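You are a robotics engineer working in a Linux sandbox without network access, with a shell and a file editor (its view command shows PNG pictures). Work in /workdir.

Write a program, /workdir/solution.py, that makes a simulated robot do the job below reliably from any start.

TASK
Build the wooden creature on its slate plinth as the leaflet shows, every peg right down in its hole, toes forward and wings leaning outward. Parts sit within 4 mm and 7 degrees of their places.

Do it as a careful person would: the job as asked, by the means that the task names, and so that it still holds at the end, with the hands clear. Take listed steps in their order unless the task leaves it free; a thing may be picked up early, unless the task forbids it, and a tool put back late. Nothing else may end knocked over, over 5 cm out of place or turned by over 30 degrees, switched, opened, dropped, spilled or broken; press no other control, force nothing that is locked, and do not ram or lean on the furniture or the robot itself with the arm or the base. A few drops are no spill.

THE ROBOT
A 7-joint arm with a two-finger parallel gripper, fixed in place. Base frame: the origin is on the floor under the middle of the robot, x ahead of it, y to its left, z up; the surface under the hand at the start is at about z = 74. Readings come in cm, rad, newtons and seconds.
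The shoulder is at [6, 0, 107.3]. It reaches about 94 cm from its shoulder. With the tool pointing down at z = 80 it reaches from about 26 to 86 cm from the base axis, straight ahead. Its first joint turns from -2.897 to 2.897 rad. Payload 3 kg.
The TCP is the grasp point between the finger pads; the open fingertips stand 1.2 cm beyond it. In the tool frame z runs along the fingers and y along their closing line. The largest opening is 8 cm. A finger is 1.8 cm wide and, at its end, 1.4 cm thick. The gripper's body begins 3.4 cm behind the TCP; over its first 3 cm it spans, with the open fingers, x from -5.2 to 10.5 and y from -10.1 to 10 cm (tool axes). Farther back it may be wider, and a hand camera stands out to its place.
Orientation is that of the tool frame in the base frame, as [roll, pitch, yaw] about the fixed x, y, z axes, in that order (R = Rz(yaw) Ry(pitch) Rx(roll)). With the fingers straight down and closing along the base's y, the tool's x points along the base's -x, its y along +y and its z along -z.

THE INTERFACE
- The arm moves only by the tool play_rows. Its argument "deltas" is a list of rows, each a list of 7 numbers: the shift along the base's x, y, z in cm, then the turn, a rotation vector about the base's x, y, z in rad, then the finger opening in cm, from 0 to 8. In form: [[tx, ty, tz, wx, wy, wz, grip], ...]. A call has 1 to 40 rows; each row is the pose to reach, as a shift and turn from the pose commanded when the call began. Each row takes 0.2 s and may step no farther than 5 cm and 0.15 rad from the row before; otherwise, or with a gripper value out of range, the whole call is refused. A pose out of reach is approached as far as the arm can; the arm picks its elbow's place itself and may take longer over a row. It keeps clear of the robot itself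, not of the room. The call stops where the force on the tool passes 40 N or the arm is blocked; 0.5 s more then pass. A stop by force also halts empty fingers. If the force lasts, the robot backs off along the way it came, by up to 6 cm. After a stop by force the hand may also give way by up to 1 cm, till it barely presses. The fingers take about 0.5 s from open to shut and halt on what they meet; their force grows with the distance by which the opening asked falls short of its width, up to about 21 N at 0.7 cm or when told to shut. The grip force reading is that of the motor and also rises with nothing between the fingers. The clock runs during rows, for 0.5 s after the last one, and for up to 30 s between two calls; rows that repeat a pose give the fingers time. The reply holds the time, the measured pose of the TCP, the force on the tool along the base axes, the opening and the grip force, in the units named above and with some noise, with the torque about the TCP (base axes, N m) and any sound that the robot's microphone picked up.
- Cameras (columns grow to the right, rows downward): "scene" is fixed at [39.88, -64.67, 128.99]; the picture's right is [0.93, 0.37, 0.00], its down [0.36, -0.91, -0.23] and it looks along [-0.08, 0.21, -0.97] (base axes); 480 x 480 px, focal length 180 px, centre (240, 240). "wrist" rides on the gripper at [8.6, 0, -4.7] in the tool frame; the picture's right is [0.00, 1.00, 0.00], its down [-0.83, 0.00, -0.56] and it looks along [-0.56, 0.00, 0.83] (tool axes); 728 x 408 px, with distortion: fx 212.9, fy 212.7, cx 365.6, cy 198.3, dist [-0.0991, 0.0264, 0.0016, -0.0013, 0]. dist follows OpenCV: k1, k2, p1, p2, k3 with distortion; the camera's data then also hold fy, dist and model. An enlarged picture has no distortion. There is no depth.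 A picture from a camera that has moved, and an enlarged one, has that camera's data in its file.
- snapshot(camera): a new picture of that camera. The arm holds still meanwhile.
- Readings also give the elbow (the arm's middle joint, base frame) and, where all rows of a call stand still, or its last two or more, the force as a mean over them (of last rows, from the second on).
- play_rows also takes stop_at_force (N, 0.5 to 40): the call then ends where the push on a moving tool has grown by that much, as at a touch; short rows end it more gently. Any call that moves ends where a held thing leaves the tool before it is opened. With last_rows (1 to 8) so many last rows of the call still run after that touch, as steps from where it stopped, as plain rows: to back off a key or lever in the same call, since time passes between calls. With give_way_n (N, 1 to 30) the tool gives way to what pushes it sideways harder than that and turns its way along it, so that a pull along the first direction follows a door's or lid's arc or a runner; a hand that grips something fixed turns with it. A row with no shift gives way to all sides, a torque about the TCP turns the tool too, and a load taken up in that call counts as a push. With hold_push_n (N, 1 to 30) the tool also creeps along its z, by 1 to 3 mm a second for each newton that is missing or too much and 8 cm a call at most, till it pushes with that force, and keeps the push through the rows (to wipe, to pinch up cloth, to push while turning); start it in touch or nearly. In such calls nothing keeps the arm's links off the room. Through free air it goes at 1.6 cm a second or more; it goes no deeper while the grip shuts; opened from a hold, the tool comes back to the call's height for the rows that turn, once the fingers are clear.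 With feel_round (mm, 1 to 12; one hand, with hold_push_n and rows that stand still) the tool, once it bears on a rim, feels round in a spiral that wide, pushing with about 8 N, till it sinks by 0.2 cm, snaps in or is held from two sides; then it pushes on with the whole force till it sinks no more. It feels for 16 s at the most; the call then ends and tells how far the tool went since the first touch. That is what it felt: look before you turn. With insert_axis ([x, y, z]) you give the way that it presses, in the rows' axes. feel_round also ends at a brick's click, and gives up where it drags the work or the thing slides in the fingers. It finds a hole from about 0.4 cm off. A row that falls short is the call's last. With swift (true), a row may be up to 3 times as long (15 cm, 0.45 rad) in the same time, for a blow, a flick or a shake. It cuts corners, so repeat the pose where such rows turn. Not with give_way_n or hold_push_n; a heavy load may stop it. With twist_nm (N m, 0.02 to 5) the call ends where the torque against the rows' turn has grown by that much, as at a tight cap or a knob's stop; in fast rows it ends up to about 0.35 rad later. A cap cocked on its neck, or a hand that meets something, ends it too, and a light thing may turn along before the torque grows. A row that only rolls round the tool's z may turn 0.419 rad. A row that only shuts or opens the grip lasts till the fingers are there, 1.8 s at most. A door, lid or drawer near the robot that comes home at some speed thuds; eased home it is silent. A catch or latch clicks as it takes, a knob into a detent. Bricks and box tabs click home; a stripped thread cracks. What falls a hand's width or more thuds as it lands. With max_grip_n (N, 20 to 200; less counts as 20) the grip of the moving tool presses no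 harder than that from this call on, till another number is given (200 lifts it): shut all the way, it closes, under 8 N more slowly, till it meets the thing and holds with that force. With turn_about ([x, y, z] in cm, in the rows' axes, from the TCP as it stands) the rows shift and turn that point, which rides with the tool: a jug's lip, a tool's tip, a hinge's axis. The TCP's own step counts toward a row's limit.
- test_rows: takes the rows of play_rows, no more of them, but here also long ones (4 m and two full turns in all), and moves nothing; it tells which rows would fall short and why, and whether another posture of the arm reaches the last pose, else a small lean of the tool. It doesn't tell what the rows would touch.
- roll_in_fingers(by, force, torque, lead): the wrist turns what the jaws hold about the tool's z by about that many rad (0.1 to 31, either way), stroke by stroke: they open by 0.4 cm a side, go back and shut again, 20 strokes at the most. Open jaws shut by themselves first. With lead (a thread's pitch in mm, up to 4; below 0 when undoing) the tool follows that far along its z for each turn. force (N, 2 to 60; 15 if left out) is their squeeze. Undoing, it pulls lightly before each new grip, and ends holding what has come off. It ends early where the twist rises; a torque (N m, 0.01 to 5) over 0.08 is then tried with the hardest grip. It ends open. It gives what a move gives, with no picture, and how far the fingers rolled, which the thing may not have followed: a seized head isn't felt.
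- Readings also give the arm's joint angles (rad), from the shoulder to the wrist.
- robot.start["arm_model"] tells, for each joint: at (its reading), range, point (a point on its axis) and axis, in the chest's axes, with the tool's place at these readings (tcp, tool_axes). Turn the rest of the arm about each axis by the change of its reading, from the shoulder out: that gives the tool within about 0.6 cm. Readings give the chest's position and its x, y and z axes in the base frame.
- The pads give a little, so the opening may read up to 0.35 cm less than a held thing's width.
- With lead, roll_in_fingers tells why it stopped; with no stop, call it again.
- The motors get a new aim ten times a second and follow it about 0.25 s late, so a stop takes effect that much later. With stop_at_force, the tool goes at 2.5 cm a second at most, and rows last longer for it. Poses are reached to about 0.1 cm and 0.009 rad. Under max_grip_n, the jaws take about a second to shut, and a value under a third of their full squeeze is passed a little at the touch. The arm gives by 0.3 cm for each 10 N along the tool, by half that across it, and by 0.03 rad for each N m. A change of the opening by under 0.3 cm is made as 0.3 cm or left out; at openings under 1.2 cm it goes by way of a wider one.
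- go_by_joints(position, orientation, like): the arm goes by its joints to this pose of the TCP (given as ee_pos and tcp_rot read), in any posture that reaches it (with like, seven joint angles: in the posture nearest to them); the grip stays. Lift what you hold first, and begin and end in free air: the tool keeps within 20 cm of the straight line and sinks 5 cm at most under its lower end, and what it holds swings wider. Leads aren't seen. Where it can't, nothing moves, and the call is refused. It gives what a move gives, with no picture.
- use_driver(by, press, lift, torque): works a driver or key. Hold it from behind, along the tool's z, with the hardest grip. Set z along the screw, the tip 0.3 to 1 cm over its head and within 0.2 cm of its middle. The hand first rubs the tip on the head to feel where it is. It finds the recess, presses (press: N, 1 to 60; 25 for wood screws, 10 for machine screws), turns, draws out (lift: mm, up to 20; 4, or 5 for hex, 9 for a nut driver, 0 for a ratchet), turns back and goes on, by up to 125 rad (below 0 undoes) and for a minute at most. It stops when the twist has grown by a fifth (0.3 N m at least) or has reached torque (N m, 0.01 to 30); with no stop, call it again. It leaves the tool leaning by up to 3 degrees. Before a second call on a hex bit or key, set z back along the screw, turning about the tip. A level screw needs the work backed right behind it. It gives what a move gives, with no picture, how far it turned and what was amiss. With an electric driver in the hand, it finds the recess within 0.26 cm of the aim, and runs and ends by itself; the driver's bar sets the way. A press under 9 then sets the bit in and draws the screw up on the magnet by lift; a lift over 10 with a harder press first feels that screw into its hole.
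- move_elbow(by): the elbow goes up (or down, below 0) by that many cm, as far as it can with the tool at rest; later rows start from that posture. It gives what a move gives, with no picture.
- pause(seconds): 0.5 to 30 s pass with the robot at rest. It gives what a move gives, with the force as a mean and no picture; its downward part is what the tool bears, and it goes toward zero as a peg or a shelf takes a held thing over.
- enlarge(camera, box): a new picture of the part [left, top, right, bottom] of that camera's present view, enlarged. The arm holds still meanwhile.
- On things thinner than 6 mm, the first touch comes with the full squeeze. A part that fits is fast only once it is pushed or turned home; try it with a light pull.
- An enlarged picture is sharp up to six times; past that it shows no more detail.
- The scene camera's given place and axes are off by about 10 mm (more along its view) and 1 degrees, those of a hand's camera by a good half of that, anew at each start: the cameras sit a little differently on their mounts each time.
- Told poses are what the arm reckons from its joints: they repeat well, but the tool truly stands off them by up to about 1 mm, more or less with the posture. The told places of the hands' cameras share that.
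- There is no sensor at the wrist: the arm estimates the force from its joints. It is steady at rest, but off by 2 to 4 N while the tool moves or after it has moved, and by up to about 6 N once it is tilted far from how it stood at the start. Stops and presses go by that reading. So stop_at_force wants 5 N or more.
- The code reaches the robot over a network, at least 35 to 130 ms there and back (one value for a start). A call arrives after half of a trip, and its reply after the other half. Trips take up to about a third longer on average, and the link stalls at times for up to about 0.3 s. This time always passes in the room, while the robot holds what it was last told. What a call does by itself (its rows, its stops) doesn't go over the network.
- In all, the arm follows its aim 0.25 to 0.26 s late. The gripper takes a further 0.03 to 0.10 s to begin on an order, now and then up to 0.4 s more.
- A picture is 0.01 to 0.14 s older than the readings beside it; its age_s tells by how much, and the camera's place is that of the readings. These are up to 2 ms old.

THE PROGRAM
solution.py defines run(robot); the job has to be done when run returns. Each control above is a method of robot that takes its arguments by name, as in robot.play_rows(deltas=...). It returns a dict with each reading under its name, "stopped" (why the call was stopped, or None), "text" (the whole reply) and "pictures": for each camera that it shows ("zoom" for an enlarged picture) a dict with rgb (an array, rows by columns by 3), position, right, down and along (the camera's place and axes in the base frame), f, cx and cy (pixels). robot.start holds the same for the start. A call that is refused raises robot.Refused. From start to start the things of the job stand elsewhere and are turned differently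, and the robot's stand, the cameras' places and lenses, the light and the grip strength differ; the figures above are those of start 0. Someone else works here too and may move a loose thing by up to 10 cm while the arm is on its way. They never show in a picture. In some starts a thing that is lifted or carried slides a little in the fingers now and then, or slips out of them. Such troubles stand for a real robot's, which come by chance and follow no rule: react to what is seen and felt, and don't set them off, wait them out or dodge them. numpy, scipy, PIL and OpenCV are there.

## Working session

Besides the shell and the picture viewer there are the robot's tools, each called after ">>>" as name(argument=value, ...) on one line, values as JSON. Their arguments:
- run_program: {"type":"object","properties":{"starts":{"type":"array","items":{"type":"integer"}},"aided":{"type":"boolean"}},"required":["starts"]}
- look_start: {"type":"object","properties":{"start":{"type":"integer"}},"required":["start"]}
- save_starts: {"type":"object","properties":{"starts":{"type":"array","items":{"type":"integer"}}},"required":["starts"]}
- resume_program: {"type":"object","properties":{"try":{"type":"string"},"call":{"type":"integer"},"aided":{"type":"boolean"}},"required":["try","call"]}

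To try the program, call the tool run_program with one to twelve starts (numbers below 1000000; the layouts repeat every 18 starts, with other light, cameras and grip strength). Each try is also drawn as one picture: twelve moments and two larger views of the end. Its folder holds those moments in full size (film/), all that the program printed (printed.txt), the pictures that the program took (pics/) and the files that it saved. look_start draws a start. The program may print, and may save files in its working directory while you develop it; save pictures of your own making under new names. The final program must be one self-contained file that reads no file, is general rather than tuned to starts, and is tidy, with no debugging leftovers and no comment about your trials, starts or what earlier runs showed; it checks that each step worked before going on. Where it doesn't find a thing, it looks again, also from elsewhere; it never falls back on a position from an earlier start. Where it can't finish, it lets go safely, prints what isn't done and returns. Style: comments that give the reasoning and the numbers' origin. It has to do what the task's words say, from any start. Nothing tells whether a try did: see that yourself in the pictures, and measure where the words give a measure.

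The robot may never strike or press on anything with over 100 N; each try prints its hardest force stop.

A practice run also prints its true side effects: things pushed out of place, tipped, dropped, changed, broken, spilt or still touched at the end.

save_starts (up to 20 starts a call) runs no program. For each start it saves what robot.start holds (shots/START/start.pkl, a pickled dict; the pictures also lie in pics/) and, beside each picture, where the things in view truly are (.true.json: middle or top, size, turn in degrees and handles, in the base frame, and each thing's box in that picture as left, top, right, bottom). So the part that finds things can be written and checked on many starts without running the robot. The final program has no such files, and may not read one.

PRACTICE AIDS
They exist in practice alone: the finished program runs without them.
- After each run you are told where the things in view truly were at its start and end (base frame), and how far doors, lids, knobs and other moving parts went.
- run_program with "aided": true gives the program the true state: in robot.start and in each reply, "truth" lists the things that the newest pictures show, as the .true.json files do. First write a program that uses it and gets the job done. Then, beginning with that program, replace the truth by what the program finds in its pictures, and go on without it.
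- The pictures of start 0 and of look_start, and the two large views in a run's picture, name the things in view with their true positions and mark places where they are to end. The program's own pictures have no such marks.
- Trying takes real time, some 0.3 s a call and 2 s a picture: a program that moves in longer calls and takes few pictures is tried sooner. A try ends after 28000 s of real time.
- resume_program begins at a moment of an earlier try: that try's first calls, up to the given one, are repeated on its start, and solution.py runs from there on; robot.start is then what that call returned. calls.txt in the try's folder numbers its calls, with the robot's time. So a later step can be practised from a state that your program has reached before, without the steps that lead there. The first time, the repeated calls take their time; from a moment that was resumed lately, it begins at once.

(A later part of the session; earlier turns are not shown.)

View /workdir/dev/t.png

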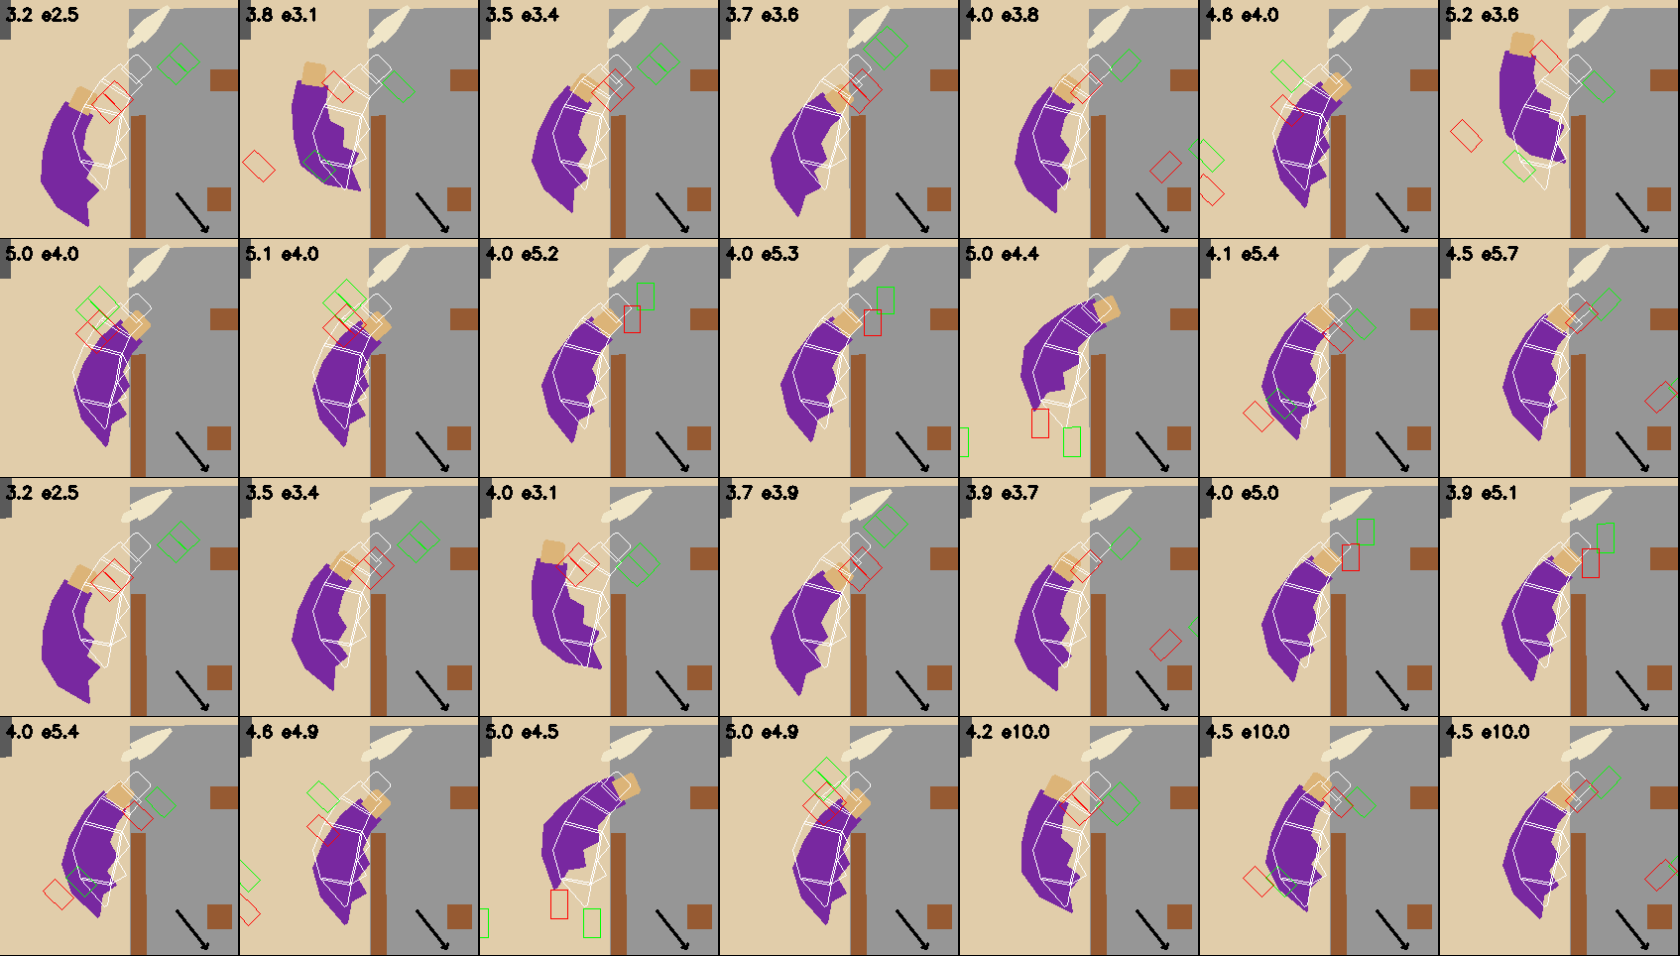

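```bash
cd /workdir && wc -l dev/src/*.py && ls dev && ls runs | tail -20
```

```text
   268 dev/src/10_geometry.py
   186 dev/src/20_models.py
   469 dev/src/30_vision.py
   396 dev/src/40_planning.py
   302 dev/src/50_arm.py
   294 dev/src/60_workshop.py
   222 dev/src/70_routes.py
   206 dev/src/80_handling.py
   241 dev/src/90_run.py
  2584 total
b1.py
b2.py
base.py
build.sh
c11.py
cal0.py
cal1.py
calls.py
colours.py
d1.py
d2.py
d3.py
d4.py
d5.py
d6.py
e1.py
e2.py
ed.py
far.py
fb.py
fit_Hf1.pkl
fit_Hf2.pkl
fit_Hh1.pkl
fit_Hh2.pkl
fit_Hhorn1.pkl
fit_Hhorn2.pkl
fit_Hneck.pkl
fit_Horange.pkl
fit_Hred.pkl
fit_Htail.pkl
fit_Hw1.pkl
fit_Hw2.pkl
fit_body.pkl
fit_fleg.pkl
fit_head.pkl
fit_hleg.pkl
fit_horn.pkl
fit_neck.pkl
fit_neck2.pkl
fit_orange.pkl
fit_red.pkl
fit_ruff.pkl
fit_tail.pkl
fit_wing.pkl
free.py
g1.py
he3.npy
ih.py
ik1.py
ik2.py
ik3.py
ikdata.pkl
ikt.py
ins.py
j1.py
j2.py
lay_0.pkl
lay_1.pkl
lay_12.pkl
lay_13.pkl
lay_14.pkl
lay_15.pkl
lay_16.pkl
lay_17.pkl
lay_2.pkl
lay_3.pkl
lay_4.pkl
lay_5.pkl
lay_6.pkl
lay_7.pkl
lay_8.pkl
lay_9.pkl
layouts.pkl
lg.sh
lib.py
m1.py
mk.py
mont.py
params0.py
pt1.py
recorder.py
rect.py
resume.py
rg.py
rt.py
rt2.py
scene0.png
scene1.png
sf2.py
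sf3.py
sf4.py
sf5.py
sf6.py
shapefit.py
sheet.py
showcalls.py
src
src_bak_033
src_bak_036
st.py
sv.py
sv2.py
t.png
t1.png
t2.png
tight.py
tight2.py
top.py
tp.py
truths.py
truths.txt
truths2.py
v1.py
v10.py
v11.py
v12.py
v13.py
v2.py
v3.py
v4.py
v5.py
v6.py
v7.py
v8.py
v9.py
why.py
wings.py
wings2.py
wrist0.png
wrist1.png
x_all.py
x_close.py
x_close2.py
x_ids.py
x_lim1.py
x_look.py
x_m.py
x_survey.py
x_tail.py
030_start6
030_start7
030_start8
031_start16
031_start3
031_start6
032_start19
032_start28
032_start32
032_start34
032_start35
032_start42
033_start37
033_start40
033_start41
033_start44
033_start52
033_start53
035_start52
036_start53
```

```bash
cd /workdir && cat dev/src/70_routes.py
```

```text
# ---------------------------------------------------------------------------- how a part gets to its seat

# A shove with one finger: the tool's start, end and opening, then the part's pose and the cost of taking it there.
Stroke = collections.namedtuple("Stroke", "cost start end opening T ease")


class Router:
    """Plans the moves of parts for the workshop as it stands."""

    def __init__(self, shop):
        self.shop, self.kinematics = shop, shop.arm.kinematics
        self.failed = []        # shapes, the grasps on them that have not worked, and whether the fingers got there

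    def start(self, thing, heights, grasps=None):
        """The part where it is. A grasp costs more for each one like it that has failed."""
        here = Station(thing.shape, thing.T, heights, self.kinematics, grasps=grasps)
        for shape, on_part, touched in self.failed:
            if shape is thing.shape:
                off = inverse(thing.T @ on_part) @ here.tools
                same_pinch = (np.linalg.norm(off[:, :3, 3], axis=1) < 1.2) & (np.abs(off[:, 1, 1]) > 0.96)
                same_attitude = (off[:, 1, 1] > 0.96) & (off[:, 2, 2] > 0.96)
                here.costs += 0.7 * touched * same_pinch + 0.7 * same_attitude
        return here

    def rough_start(self, thing, heights):
        grasps = rough_grasps(thing, heights)
        return grasps and self.start(thing, heights, grasps)

    def ease(self, thing, heights):
        """The cost of the best grasp of any kind on a part where it is."""
        def least(here):
            return (here.costs + here.grasps.costs).min() if here else np.inf

        firm = least(self.start(thing, heights))
        return firm if firm < 2 else min(firm, least(self.rough_start(thing, heights)))

    def holders(self, thing, heights):
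        """The part in each free holder of its kind, either way round."""
        shape, taken = thing.shape, [other.into for other in self.shop.parts if other is not thing]
        turns = {HORN: 1, RUFF: 1, FRONT_LEG: 4}.get(shape, 2)
        others = Heights(self.shop.board, [other for other in self.shop.parts if other is not thing])
        places = [(holder, holder.T @ pose(R=turn(2 * np.pi * k / turns * EZ))) for holder in self.shop.holders
                  if shape in holder.takes and holder not in taken for k in range(turns)]
        return [Station(shape, T, heights, self.kinematics, holder) for holder, T in places
                if others.room([T], shape.skin(0.4))[0] >= 0.5]

    def free_spot(self, thing, heights):
        """A place on the bare table, in easy reach, with as much room around it as may be."""
        x, y = np.meshgrid(np.arange(-36, 37.0, 2), np.arange(-18, 30.0, 2))
        spots = carry(self.shop.board, np.c_[x.ravel(), y.ravel(), 0 * x.ravel()])
        floor, room = self.shop.floor(spots), np.zeros(len(spots))
        for radius in np.arange(1, 15.0):
            rim = spots[:, None] + circle(radius, 0, n=24)
            rise = heights.top(rim, 3) - floor[:, None]
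            # Under the part the top has to be level; farther out, things may be as high as the hand's underside.
            free = np.abs(rise) < 0.2 if radius < thing.shape.radius + 1.5 else rise < 0.35 * radius - 1
            room += free.all(1) & (room == radius - 1)
        away = np.abs(np.linalg.norm(spots[:, :2] - Kinematics.SHOULDER[:2], axis=1) - 50)
        best = np.argmax(room - 0.02 * away ** 2 - 0.02 * np.linalg.norm(spots - thing.middle, axis=1)
                         - 99 * ((room < thing.shape.radius + 1) | (floor > MAT)))
        return np.r_[spots[best, :2], floor[best]]

    def laid(self, shape, down, spot, height, heights):
        """The part with its centre of mass so high over a spot, turned each of the eight ways that there is room for."""
        turns = [turn((radial(spot) + yaw) * EZ) @ turn_onto(down, -EZ) for yaw in np.arange(8) * np.pi / 4]
        poses = [pose(spot + height * EZ - R @ shape.centre_of_mass, R) for R in turns]
        room = heights.room([shifted(T, 0.45 * EZ) for T in poses], shape.skin(0.4))
        return [Station(shape, T, heights, self.kinematics) for T, kept in zip(poses, room) if kept >= 0.5]

    def table(self, thing, heights):
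        """The part on a free spot in each of its steady poses, and a wing also on top of the empty holders.

        Up there the fingers get far enough down its thin edges to lean over, as they must to stand it up.
        """
        shape, spot, stations = thing.shape, self.free_spot(thing, heights), []
        downs = shape.rests[:shape.steady]
        if shape in (*WINGS, RED_CREST, ORANGE_CREST, TAIL):        # these can't be turned over
            downs = [min(downs, key=lambda down: thing.T[2, :3] @ down)]
        if shape in WINGS:
            face = unit(EY - (LEAN if shape is LEFT_WING else -LEAN) * EZ) * np.sign(downs[0][1])
            for holder in self.shop.holders:
                if holder.takes[0] in (FRONT_LEG, HIND_LEG, NECK, TAIL):
                    stations += self.laid(shape, face, holder.T[:3, 3], 0.3, heights)
        for down in downs:
            stations += self.laid(shape, down, spot, ((shape.corners - shape.centre_of_mass) @ down).max(), heights)
        return stations

    def rough_move(self, shape, here, onward, heights, best):
        """The cheapest move by a rough grasp to one of the stops with these onward costs, if it beats the best so far."""
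        for stop in sorted(onward, key=onward.get) if here else ():
            rest = onward[stop] + 1.5 * bool(stop.into)     # a peg is harder to set in from a rough grasp
            before = here.costs + here.grasps.costs
            before[2.5 + before + rest >= best.cost] = np.inf
            if np.isfinite(before).any():
                there = Station(shape, shifted(stop.T, spare(shape, stop.into) * EZ), heights, self.kinematics,
                                stop.into, here.grasps, before, None if stop.into else 400)
                best = cheapest([best, Move(here, there, rest)])
        return best

    def plan(self, thing, goal, bearer, heights, now=None, holders=True):
        """The first move of the part's cheapest way to the goal.

        With now, the heights as they are, the part is taken early, to wait at a stop until things stand as in heights.
        """
        shape, stops = thing.shape, []
        here, there = self.start(thing, now or heights), Station(shape, goal, heights, self.kinematics, bearer)
        best, none = Move(here, there, np.inf if now else 0), Move(here, there, np.inf)
        # A move costs 3 at the very least, so stops are worth working out only if the way so far is dear.
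        for worth_trying, more in ((6.5, self.holders), (9, self.table)):
            if best.cost <= worth_trying:
                return best
            stops += more(thing, heights)
            onward = costs_onward(stops, there)
            first = {stop: cost for stop, cost in onward.items() if holders or not stop.into}
            best = cheapest([best] + [Move(here, stop, cost) for stop, cost in first.items()])
        lying = [stop for stop in stops if not stop.into]
        if lying and not any(np.isfinite(onward[stop]) for stop in lying):      # only rough grasps lead on from the table
            grasps, upright = rough_grasps(Thing(shape, lying[0].T), heights), {stop: onward[stop] for stop in stops if stop.into}
            for stop in lying if grasps else ():
                first[stop] = self.rough_move(shape, self.start(Thing(shape, stop.T), heights, grasps), upright, heights, none).cost
        return self.rough_move(shape, self.rough_start(thing, now or heights), first, heights, best)

    def in_the_way_of(self, thing):
        """A loose part whose removal makes the part easier to take, or at least comes nearer to that."""
        shop = self.shop
        near = sorted((other for other in shop.parts if other is not thing and not other.seat
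                       and np.linalg.norm(other.middle - thing.middle) < 20), key=lambda o: np.linalg.norm(o.middle - thing.middle))
        def without(some):
            return self.ease(thing, shop.furniture.plus([t for t in (shop.plinth, *shop.parts) if t not in (thing, *some)]))

        now, gone = without([]), near
        best = without(gone)
        if not best < now - 1:
            return None
        for other in near[::-1]:        # put back those that do no harm
            if without([t for t in gone if t is not other]) < min(best + 0.5, now - 1):
                gone = [t for t in gone if t is not other]
        return min(gone, key=lambda other: self.ease(other, shop.heights(without=other)), default=None)

    def finger_stands(self, thing):
        """Ways to stand a finger beside a part, the other one next to it or well away: poses, openings and its tips."""
        shop, skin, stands = self.shop, carry(thing.T, thing.shape.skin(0.4)), []
        grid = np.mgrid[-30:31, -30:31].reshape(2, -1).T * 0.3 + thing.middle[:2]
        grid = grid[np.abs(np.linalg.norm(grid[:, None] - skin[:, :2], axis=2).min(1) - 1.6) < 0.7]
        heights = shop.heights()
        for yaw, pitch, floor, (opening, aside) in itertools.product(
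                np.arange(8) * np.pi / 4, (0, 0.3, -0.3, 0.55, -0.55), np.unique(shop.floor(skin)), ((0, 0), (8, 4.7), (8, -4.7))):
            R = turn((heading(shop.board) + yaw) * EZ) @ turn(pitch * EY) @ DOWN
            if R[:, 2] @ level(radial(thing.middle)) > -0.05:
                tips, tools = np.insert(grid, 2, floor + 0.15, 1), np.tile(pose(R=R), (len(grid), 1, 1))
                tools[:, :3, 3] = tips - R @ (0, aside, PAD_Z[1]) + PAD_X * abs(R[2, 0]) * EZ
                stands += [(tools[k], opening, tips[k]) for k in np.flatnonzero(heights.gripper_room(tools, opening) > 0.1)]
        return stands

    def strokes(self, thing, around):
        """All the shoves of 1.5, 3 or 5 cm that a finger can give a part, with a first guess at their costs."""
        stands, skin = self.finger_stands(thing), carry(thing.T, thing.shape.skin(0.4))
        if not stands:
            return
        tools, openings, tips = map(np.array, zip(*stands))
        places, place = np.unique(tips, axis=0, return_inverse=True)
        for way in map(level, np.arange(12) * np.pi / 6):
            ahead, aside, above = np.moveaxis((skin - places[:, None]) @ np.c_[way, np.cross(EZ, way), EZ], -1, 0)
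            # The finger has to meet the part soon, with its middle, and well below the part's top.
            ahead[(ahead < 0) | (np.abs(aside) > 0.6) | (above < 0.25) | (above > 2)] = np.inf
            gaps, points = (ahead.min(1) - 0.8)[place.ravel()], skin[ahead.argmin(1)][place.ravel()]
            cells = np.floor(points[:, :2] / 2)
            for cell in np.unique(cells[gaps < 1.5], axis=0):
                some = np.flatnonzero((cells == cell).all(1) & (gaps < 1.5))
                some = some[np.argsort(gaps[some])]
                for far, T in pushed(thing, points[some].mean(0), way, around):
                    ends = tools[some].copy()
                    ends[:, :3, 3] += np.outer(far + gaps[some], way)
                    free = around.gripper_room(ends, openings[some]) > 0
                    some, ends = some[free], ends[free]
                    if not len(some):
                        break
                    if far in (1.5, 3, 5):
                        few = np.unique(ends[:, :3, 0].round(2), axis=0, return_index=True)[1]      # one of each attitude
                        costs = np.maximum(*(self.kinematics.reach(poses, around)[1] for poses in (tools[some[few]], ends[few]))) / 2
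                        k, moved = few[costs.argmin()], carry(T, thing.shape.skin(0.4))
                        crowded = np.mean(around.top(moved, -1) > moved[:, 2].min() + 0.3)
                        # From about 80 cm on, the finger no longer gets behind the part to fetch it back.
                        away = np.linalg.norm(moved.mean(0)[:2] - Kinematics.SHOULDER[:2])
                        yield Stroke(costs.min() + 3 * crowded + 0.1 * max(away - 70, 0) + 0.4 * max(away - 80, 0),
                                     tools[some[k]], ends[k], openings[some[k]], T, np.inf)

    def stroke(self, thing):
        """The shove that leaves a part easiest to take, or None."""
        around = self.shop.heights(without=thing)
        strokes = sorted((stroke for stroke in self.strokes(thing, around) if np.isfinite(stroke.cost)), key=lambda s: s.cost)
        strokes = [stroke._replace(ease=min(self.ease(Thing(thing.shape, stroke.T), around), 10)) for stroke in strokes[:40]]
        self.dev_options = strokes  # DEV
        return min(strokes, key=lambda stroke: stroke.cost + stroke.ease, default=None)

    def first_of(self, seats, loose):
        """Of the open seats of a step, as (shape, goal, bearer), the number of the one to fill first, and its part."""
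        parts = [thing for thing in loose if any(thing.shape is shape for shape, _, _ in seats)]
        if len(parts) == len(seats) == 1:
            return 0, parts[0]
        heights, starts = self.shop.heights(), {}
        for thing in parts:
            around = self.shop.heights(without=thing)
            stops = self.holders(thing, around) if abs(thing.T[2, 2]) < 0.9 and thing.shape is not HORN else []
            starts[thing] = self.start(thing, around), stops, min(self.ease(thing, around), 10)

        def costs(seat, before):
            shape, goal, bearer = seat
            there = Station(shape, goal, heights.plus([Thing(*other[:2]) for other in before]), self.kinematics, bearer)
            by_table = 10 + 3 * min(there.costs.min(), 20)      # a rough guess, to tell the seats apart
            return {thing: min([Move(here, there).cost, by_table + ease]
                               + [Move(here, stop, rest).cost for stop, rest in costs_onward(stops, there).items()])
                    for thing, (here, stops, ease) in starts.items() if thing.shape is shape}

        options = []
        for k, seat in enumerate(seats):
            second = costs(seats[1 - k], [seat]) if len(seats) == 2 else {}
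            options += [(cost + min([c for other, c in second.items() if other is not thing], default=0), k, thing)
                        for thing, cost in costs(seat, []).items()]
        return min(options, key=lambda option: option[0])[1:]
```

```bash
cd /workdir && cat dev/src/80_handling.py
```

```text
# ---------------------------------------------------------------------------- taking and setting parts

def offset(T, goal):
    """How far a pose is from a goal, in the goal's axes: shift and turn."""
    D = inverse(goal) @ T
    return D[:3, 3], turn_vector(D[:3, :3])


def show(T, goal): return np.round(offset(T, goal)[0], 2).tolist(), np.round(offset(T, goal)[1], 3).tolist()  # DEV


class Hand:
    """One move of a part: taking it, measuring how it lies in the fingers, and setting it in or down."""

    def __init__(self, shop, thing, move):
        self.shop, self.arm, self.camera, self.thing, self.move = shop, shop.arm, shop.camera, thing, move
        self.shape, self.heights = thing.shape, shop.heights(without=thing)
        self.width, self.touched = move.width, False
        self.spare = 0.0 if move.firm else spare(self.shape, move.into)

    def holds(self):
        return self.arm.load and self.arm.opening > max(self.width - 0.5, self.width / 2)

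    def widest(self, tool, width):
        """The widest useful opening for which there is room beside the part."""
        way = [tool @ pose((0, 0, -back)) for back in (0, 1, 2, 4)]
        narrowest = width + 2 * GAP
        room = min(self.heights.gripper_room(way, narrowest).min(), 0.25)
        return next((opening for opening in np.minimum(width + np.array([1.6, 1.2, 0.9]), 8)
                     if self.heights.gripper_room(way, opening + 0.2).min() >= max(room, 0.05)), narrowest)

    def backed_off(self, tool, opening):
        """The pose along the fingers from which the hand is free to go straight up."""
        way = [tool @ pose((0, 0, -back)) for back in np.arange(1, 12.0)]
        clear = np.cumprod(self.heights.gripper_room(way, opening) > 0) > 0
        room = np.minimum(self.shop.heights().gripper_room(way, opening), 0.5) * clear
        return way[2 + room[2:].argmax()]

    def take(self, views):
        thing, arm, on_part = self.thing, self.arm, self.move.on_part
        tool = thing.T @ on_part
        opening = self.widest(tool, self.width)
        if not self.shop.heights().gripper_room([arm.T], opening)[0]:
            arm.go_up(self.shop.heights())
        arm.set_grip(opening)
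        arm.travel(self.backed_off(tool, opening), self.shop.heights(), [tool])
        view, others = self.camera.shoot(thing.middle, self.shape.radius + 1), self.shop.things(without=thing)
        # Someone may have moved the part while the arm was on its way.
        seen, agree = fit(self.shape, thing.T, [view], others, (0.2, 0.1), (0.1, 0.1, 0.05, 0.02, 0.02, 0.03))
        log("  before grasp", round(agree, 2), show(seen, thing.T))  # DEV
        if in_sight(view, self.shape, thing.T, others) and (agree < 0.4 or apart(seen, thing.T)[0] > 0.4):
            raise Trouble(f"the {self.shape.name} is no longer where it was")
        thing.T = self.shop.refit(thing, [*views, view], others, (0.1,))[1].T
        tool, self.touched = thing.T @ on_part, True
        if not (arm.move(tool @ pose((0, 0, -2)), 0.5, stop_at_force=7) and arm.move(tool, 0.3, stop_at_force=7)):
            # The fingertips may touch the table a little early.
            if apart(arm.T, tool)[0] > 0.2:
                raise Trouble(f"the fingers met something on their way to the {self.shape.name}")
        else:
            arm.settle(tool)
        log("  at grasp", show(arm.T, tool), arm.force)  # DEV
        held, before = inverse(arm.T) @ thing.T, arm.T
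        arm.set_grip(0)
        log("  shut", arm.opening, round(self.width, 2), arm.force)  # DEV
        globals().get("GRASPS", []).append((len(globals().get("REC", self).__dict__.get("log", [])), self.shape.name, self.move.dev, held, arm.T, arm.opening, self.width))  # DEV
        if arm.stopped or thing.into and apart(arm.T, before)[0] > 0.3:     # as a rule, the tool gives by under 0.2 cm
            raise Trouble(f"the hand was jolted as it closed on the {self.shape.name}")
        if not (-0.45 if self.move.firm else -0.3 * self.width) < arm.opening - self.width < 0.3:
            raise Trouble(f"the fingers did not close on the {self.shape.name} as they should")
        # The pads centre the part and square it up; along them it stays where it was.
        squared = inverse(on_part)
        squared[[0, 2], 3] += (held @ on_part)[[0, 2], 3]
        arm.load, self.width = Thing(self.shape, squared), arm.opening
        up, taken = thing.T[:3, 2] if thing.into else EZ, arm.T
        if not arm.move(shifted(taken, (self.shape.peg_length + 0.8) * up), 0.3, stop_at_force=12) and self.holds():
            arm.move(taken, 0.3, stop_at_force=25)      # pulling on would drag the board along
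            self.let_go()
            raise Trouble(f"the {self.shape.name} did not come up freely")
        thing.into = None
        self.look()

    def look(self, centre=None, field=0.0):
        """Finds how the part lies in the fingers, and gives the picture.

        Held by broad faces, it can only shift along the pads and turn about the closing line.
        """
        arm, prior = self.arm, self.arm.T @ self.arm.load.T
        if not self.holds():
            raise Trouble(f"the {self.shape.name} slipped out of the fingers")
        view = self.camera.shoot(carry(prior, self.shape.middle) if centre is None else centre, max(self.shape.radius + 1, field))
        others, self.thing.T = self.shop.things(without=self.thing), prior
        if not in_sight(view, self.shape, prior, others):
            log("  in hand: hidden")  # DEV
            return view
        askew = np.array([0, 1, 0, 1, 0, 1]) * (not self.move.firm or self.shape in WINGS and self.width > 1)
        T, agree = fit(self.shape, prior, [view], others, (0.25, 0.15, 0.1),
                       (0.1, 0.04, 0.1, 0.015, 0.025, 0.015) + 0.06 * askew, frame=arm.T)
        log("  in hand", round(agree, 2), show(T @ inverse(prior) @ arm.T, arm.T), arm.opening)  # DEV
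        if agree < 0.9:
            # It may have slid. If so, that will have been mostly down or up, for weight and pushes act that way.
            closing = arm.T[:3, 1]
            aside = unit(np.cross(closing, -EZ))
            down = np.cross(aside, closing)
            frame = pose(arm.T[:3, 3], np.c_[aside, closing, down])
            starts = [shifted(turned_about(prior, turn(angle * closing), arm.T[:3, 3]), x * aside + z * down) for x, z, angle in (
                (0, 0.4, 0), (0, 0.9, 0), (0, -0.5, 0), (0.5, 0.2, 0), (-0.5, 0.2, 0), (0, 0.2, 0.2), (0, 0.2, -0.2))]
            if agree < 0.5:
                starts += [turned_about(prior, turn(angle * axis), arm.T[:3, 3]) for angle in (0.5, -0.5, 0.25, -0.25) for axis in arm.T[:3, :3].T]
            slid = [fit(self.shape, start, [view], others, (0.5, 0.25, 0.15, 0.1),
                        (0.25, 0.05, 0.8, 0.02, 0.1, 0.02) + 0.15 * askew, prior, frame) for start in starts]
            best = max(slid, key=lambda s: s[1])
            log("  slid?", round(best[1], 2), show(best[0] @ inverse(prior) @ frame, frame), "TAKEN" * (best[1] > agree + (0.08 if best[1] > 0.86 else 0.16)))  # DEV
            if best[1] > agree + (0.08 if best[1] > 0.86 else 0.16):
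                T, agree = best
        if agree < 0.3:
            raise Trouble(f"the {self.shape.name} is not in the fingers as it should be")
        arm.load.T, self.thing.T = inverse(arm.T) @ T, T
        return view

    def tool_for(self, T):
        return T @ inverse(self.arm.load.T)

    def aim(self, goal, bearer):
        """Sees the part and the hole in one picture, so that the camera's errors fall out; gives the goal anew."""
        view = self.look(carry(goal, (0, 0, 2)), 5)
        others = self.shop.things(without=bearer)
        if not in_sight(view, bearer.shape, bearer.T, others):
            log("  bearer: hidden")  # DEV
            return goal
        T, agree = fit(bearer.shape, bearer.T, [view], others, (0.25, 0.15, 0.1), (0.1, 0.1, 0.07, 0.005, 0.005, 0.01), frame=self.move.goal)
        log("  bearer", round(agree, 2), show(T @ inverse(bearer.T) @ self.move.goal, self.move.goal))  # DEV
        if agree < 0.55:        # it may have been nudged; in its place, more of its edges agree
            found, more = max((fit(bearer.shape, shifted(bearer.T, 0.6 * level(azimuth)), [view], others, (0.5, 0.25, 0.15, 0.1),
                                   (0.5, 0.5, 0.02, 0.005, 0.005, 0.03), frame=self.move.goal)
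                               for azimuth in np.arange(6) * np.pi / 3), key=lambda f: f[1])
            log("  nudged?", round(more, 2), show(found @ inverse(bearer.T) @ self.move.goal, self.move.goal))  # DEV
            if more > max(0.6, agree + 0.25):
                change = found @ inverse(bearer.T)
                self.shop.displace(bearer, change)
                self.move.goal, self.heights = change @ self.move.goal, self.shop.heights(without=self.thing)
                return self.move.goal
        if agree < 0.3:
            raise Trouble(f"the {bearer.shape.name} is not where it was")
        return T @ inverse(bearer.T) @ self.move.goal

    def set_in(self):
        arm, depth, goal = self.arm, self.shape.peg_length - self.spare, self.move.goal
        up = goal[:3, 2]

        def height():
            return offset(arm.T @ arm.load.T, goal)[0][2]

        arm.travel(self.tool_for(shifted(goal, (depth + 0.8) * up)), self.heights, [self.tool_for(goal)])
        for spiral in (3, 5, 5, 9):
            goal = self.aim(goal, self.move.into)
            over = self.tool_for(shifted(goal, (depth + 0.3) * up))
            if arm.move(over, 0.3, stop_at_force=10):
                arm.settle(over, carry(arm.load.T, (0, 0, -self.shape.peg_length)))
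                log("  over hole", show(arm.T @ arm.load.T, goal), arm.force)  # DEV
                # It takes some 6 N for a peg's chamfer to lead the arm aside.
                arm.move(shifted(arm.T, -(height() + 0.05) * up), 0.1, stop_at_force=10)
            log("  down", show(arm.T @ arm.load.T, goal), arm.force, (arm.stopped or "")[:30])  # DEV
            if not self.holds():
                raise Trouble(f"the {self.shape.name} slipped out of the fingers")
            if 0.15 < height() < depth + 0.2:       # any higher, and it is not the peg's tip that has touched
                arm.play([arm.T] * 2, hold_push_n=8, feel_round=spiral, insert_axis=(-up).tolist())
                log("  felt", show(arm.T @ arm.load.T, goal), arm.force, (arm.stopped or "")[:300])  # DEV
            self.look()
            log("  seen", show(self.thing.T, goal))  # DEV
            shift = offset(self.thing.T, goal)[0]
            if shift[2] < 0.4 * depth and np.linalg.norm(shift[:2]) < 0.5:
                self.thing.T, self.thing.into = shifted(self.thing.T, -self.spare * up), self.move.into
                return self.let_go()
            arm.move(shifted(arm.T, max(0.6, depth + 0.8 - height()) * up), 0.3)
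            arm.move(self.tool_for(shifted(goal, (depth + 0.8) * up)), 0.3, stop_at_force=10)
        raise Trouble(f"the {self.shape.name} does not go into its hole")

    def set_down(self):
        arm, goal = self.arm, self.move.goal
        arm.travel(self.tool_for(shifted(goal, 1.5 * EZ)), self.heights, [self.tool_for(goal)])
        self.look()
        goal = shifted(goal, -self.spare * EZ)
        arm.move(self.tool_for(shifted(goal, 0.03 * EZ)), 0.15, stop_at_force=5)
        log("  laid", show(arm.T @ arm.load.T, goal), arm.force, (arm.stopped or "")[:30])  # DEV
        self.thing.T = goal
        self.let_go()

    def put_away(self, spot):
        """Lowers the part onto a free spot just as it is held."""
        arm = self.arm
        R = turn((radial(spot) - radial(arm.T[:3, 3])) * EZ) @ turn_onto(arm.T[:3, 2], -EZ) @ arm.T[:3, :3]
        drop = max(1.4, -carry(pose(R=R) @ arm.load.T, self.shape.corners)[:, 2].min())
        arm.travel(pose(spot + (drop + 3) * EZ, R), self.heights)
        arm.move(pose(spot + drop * EZ, R), 0.2, stop_at_force=5)
        self.thing.T = arm.T @ arm.load.T
        self.let_go()

    def let_go(self):
        arm = self.arm
        opening = self.widest(arm.T, arm.opening + 0.15)
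        arm.load = None
        arm.set_grip(opening)
        log("  opened", arm.opening, arm.force)  # DEV
        arm.move(self.backed_off(arm.T, opening), 0.4, stop_at_force=10)
```

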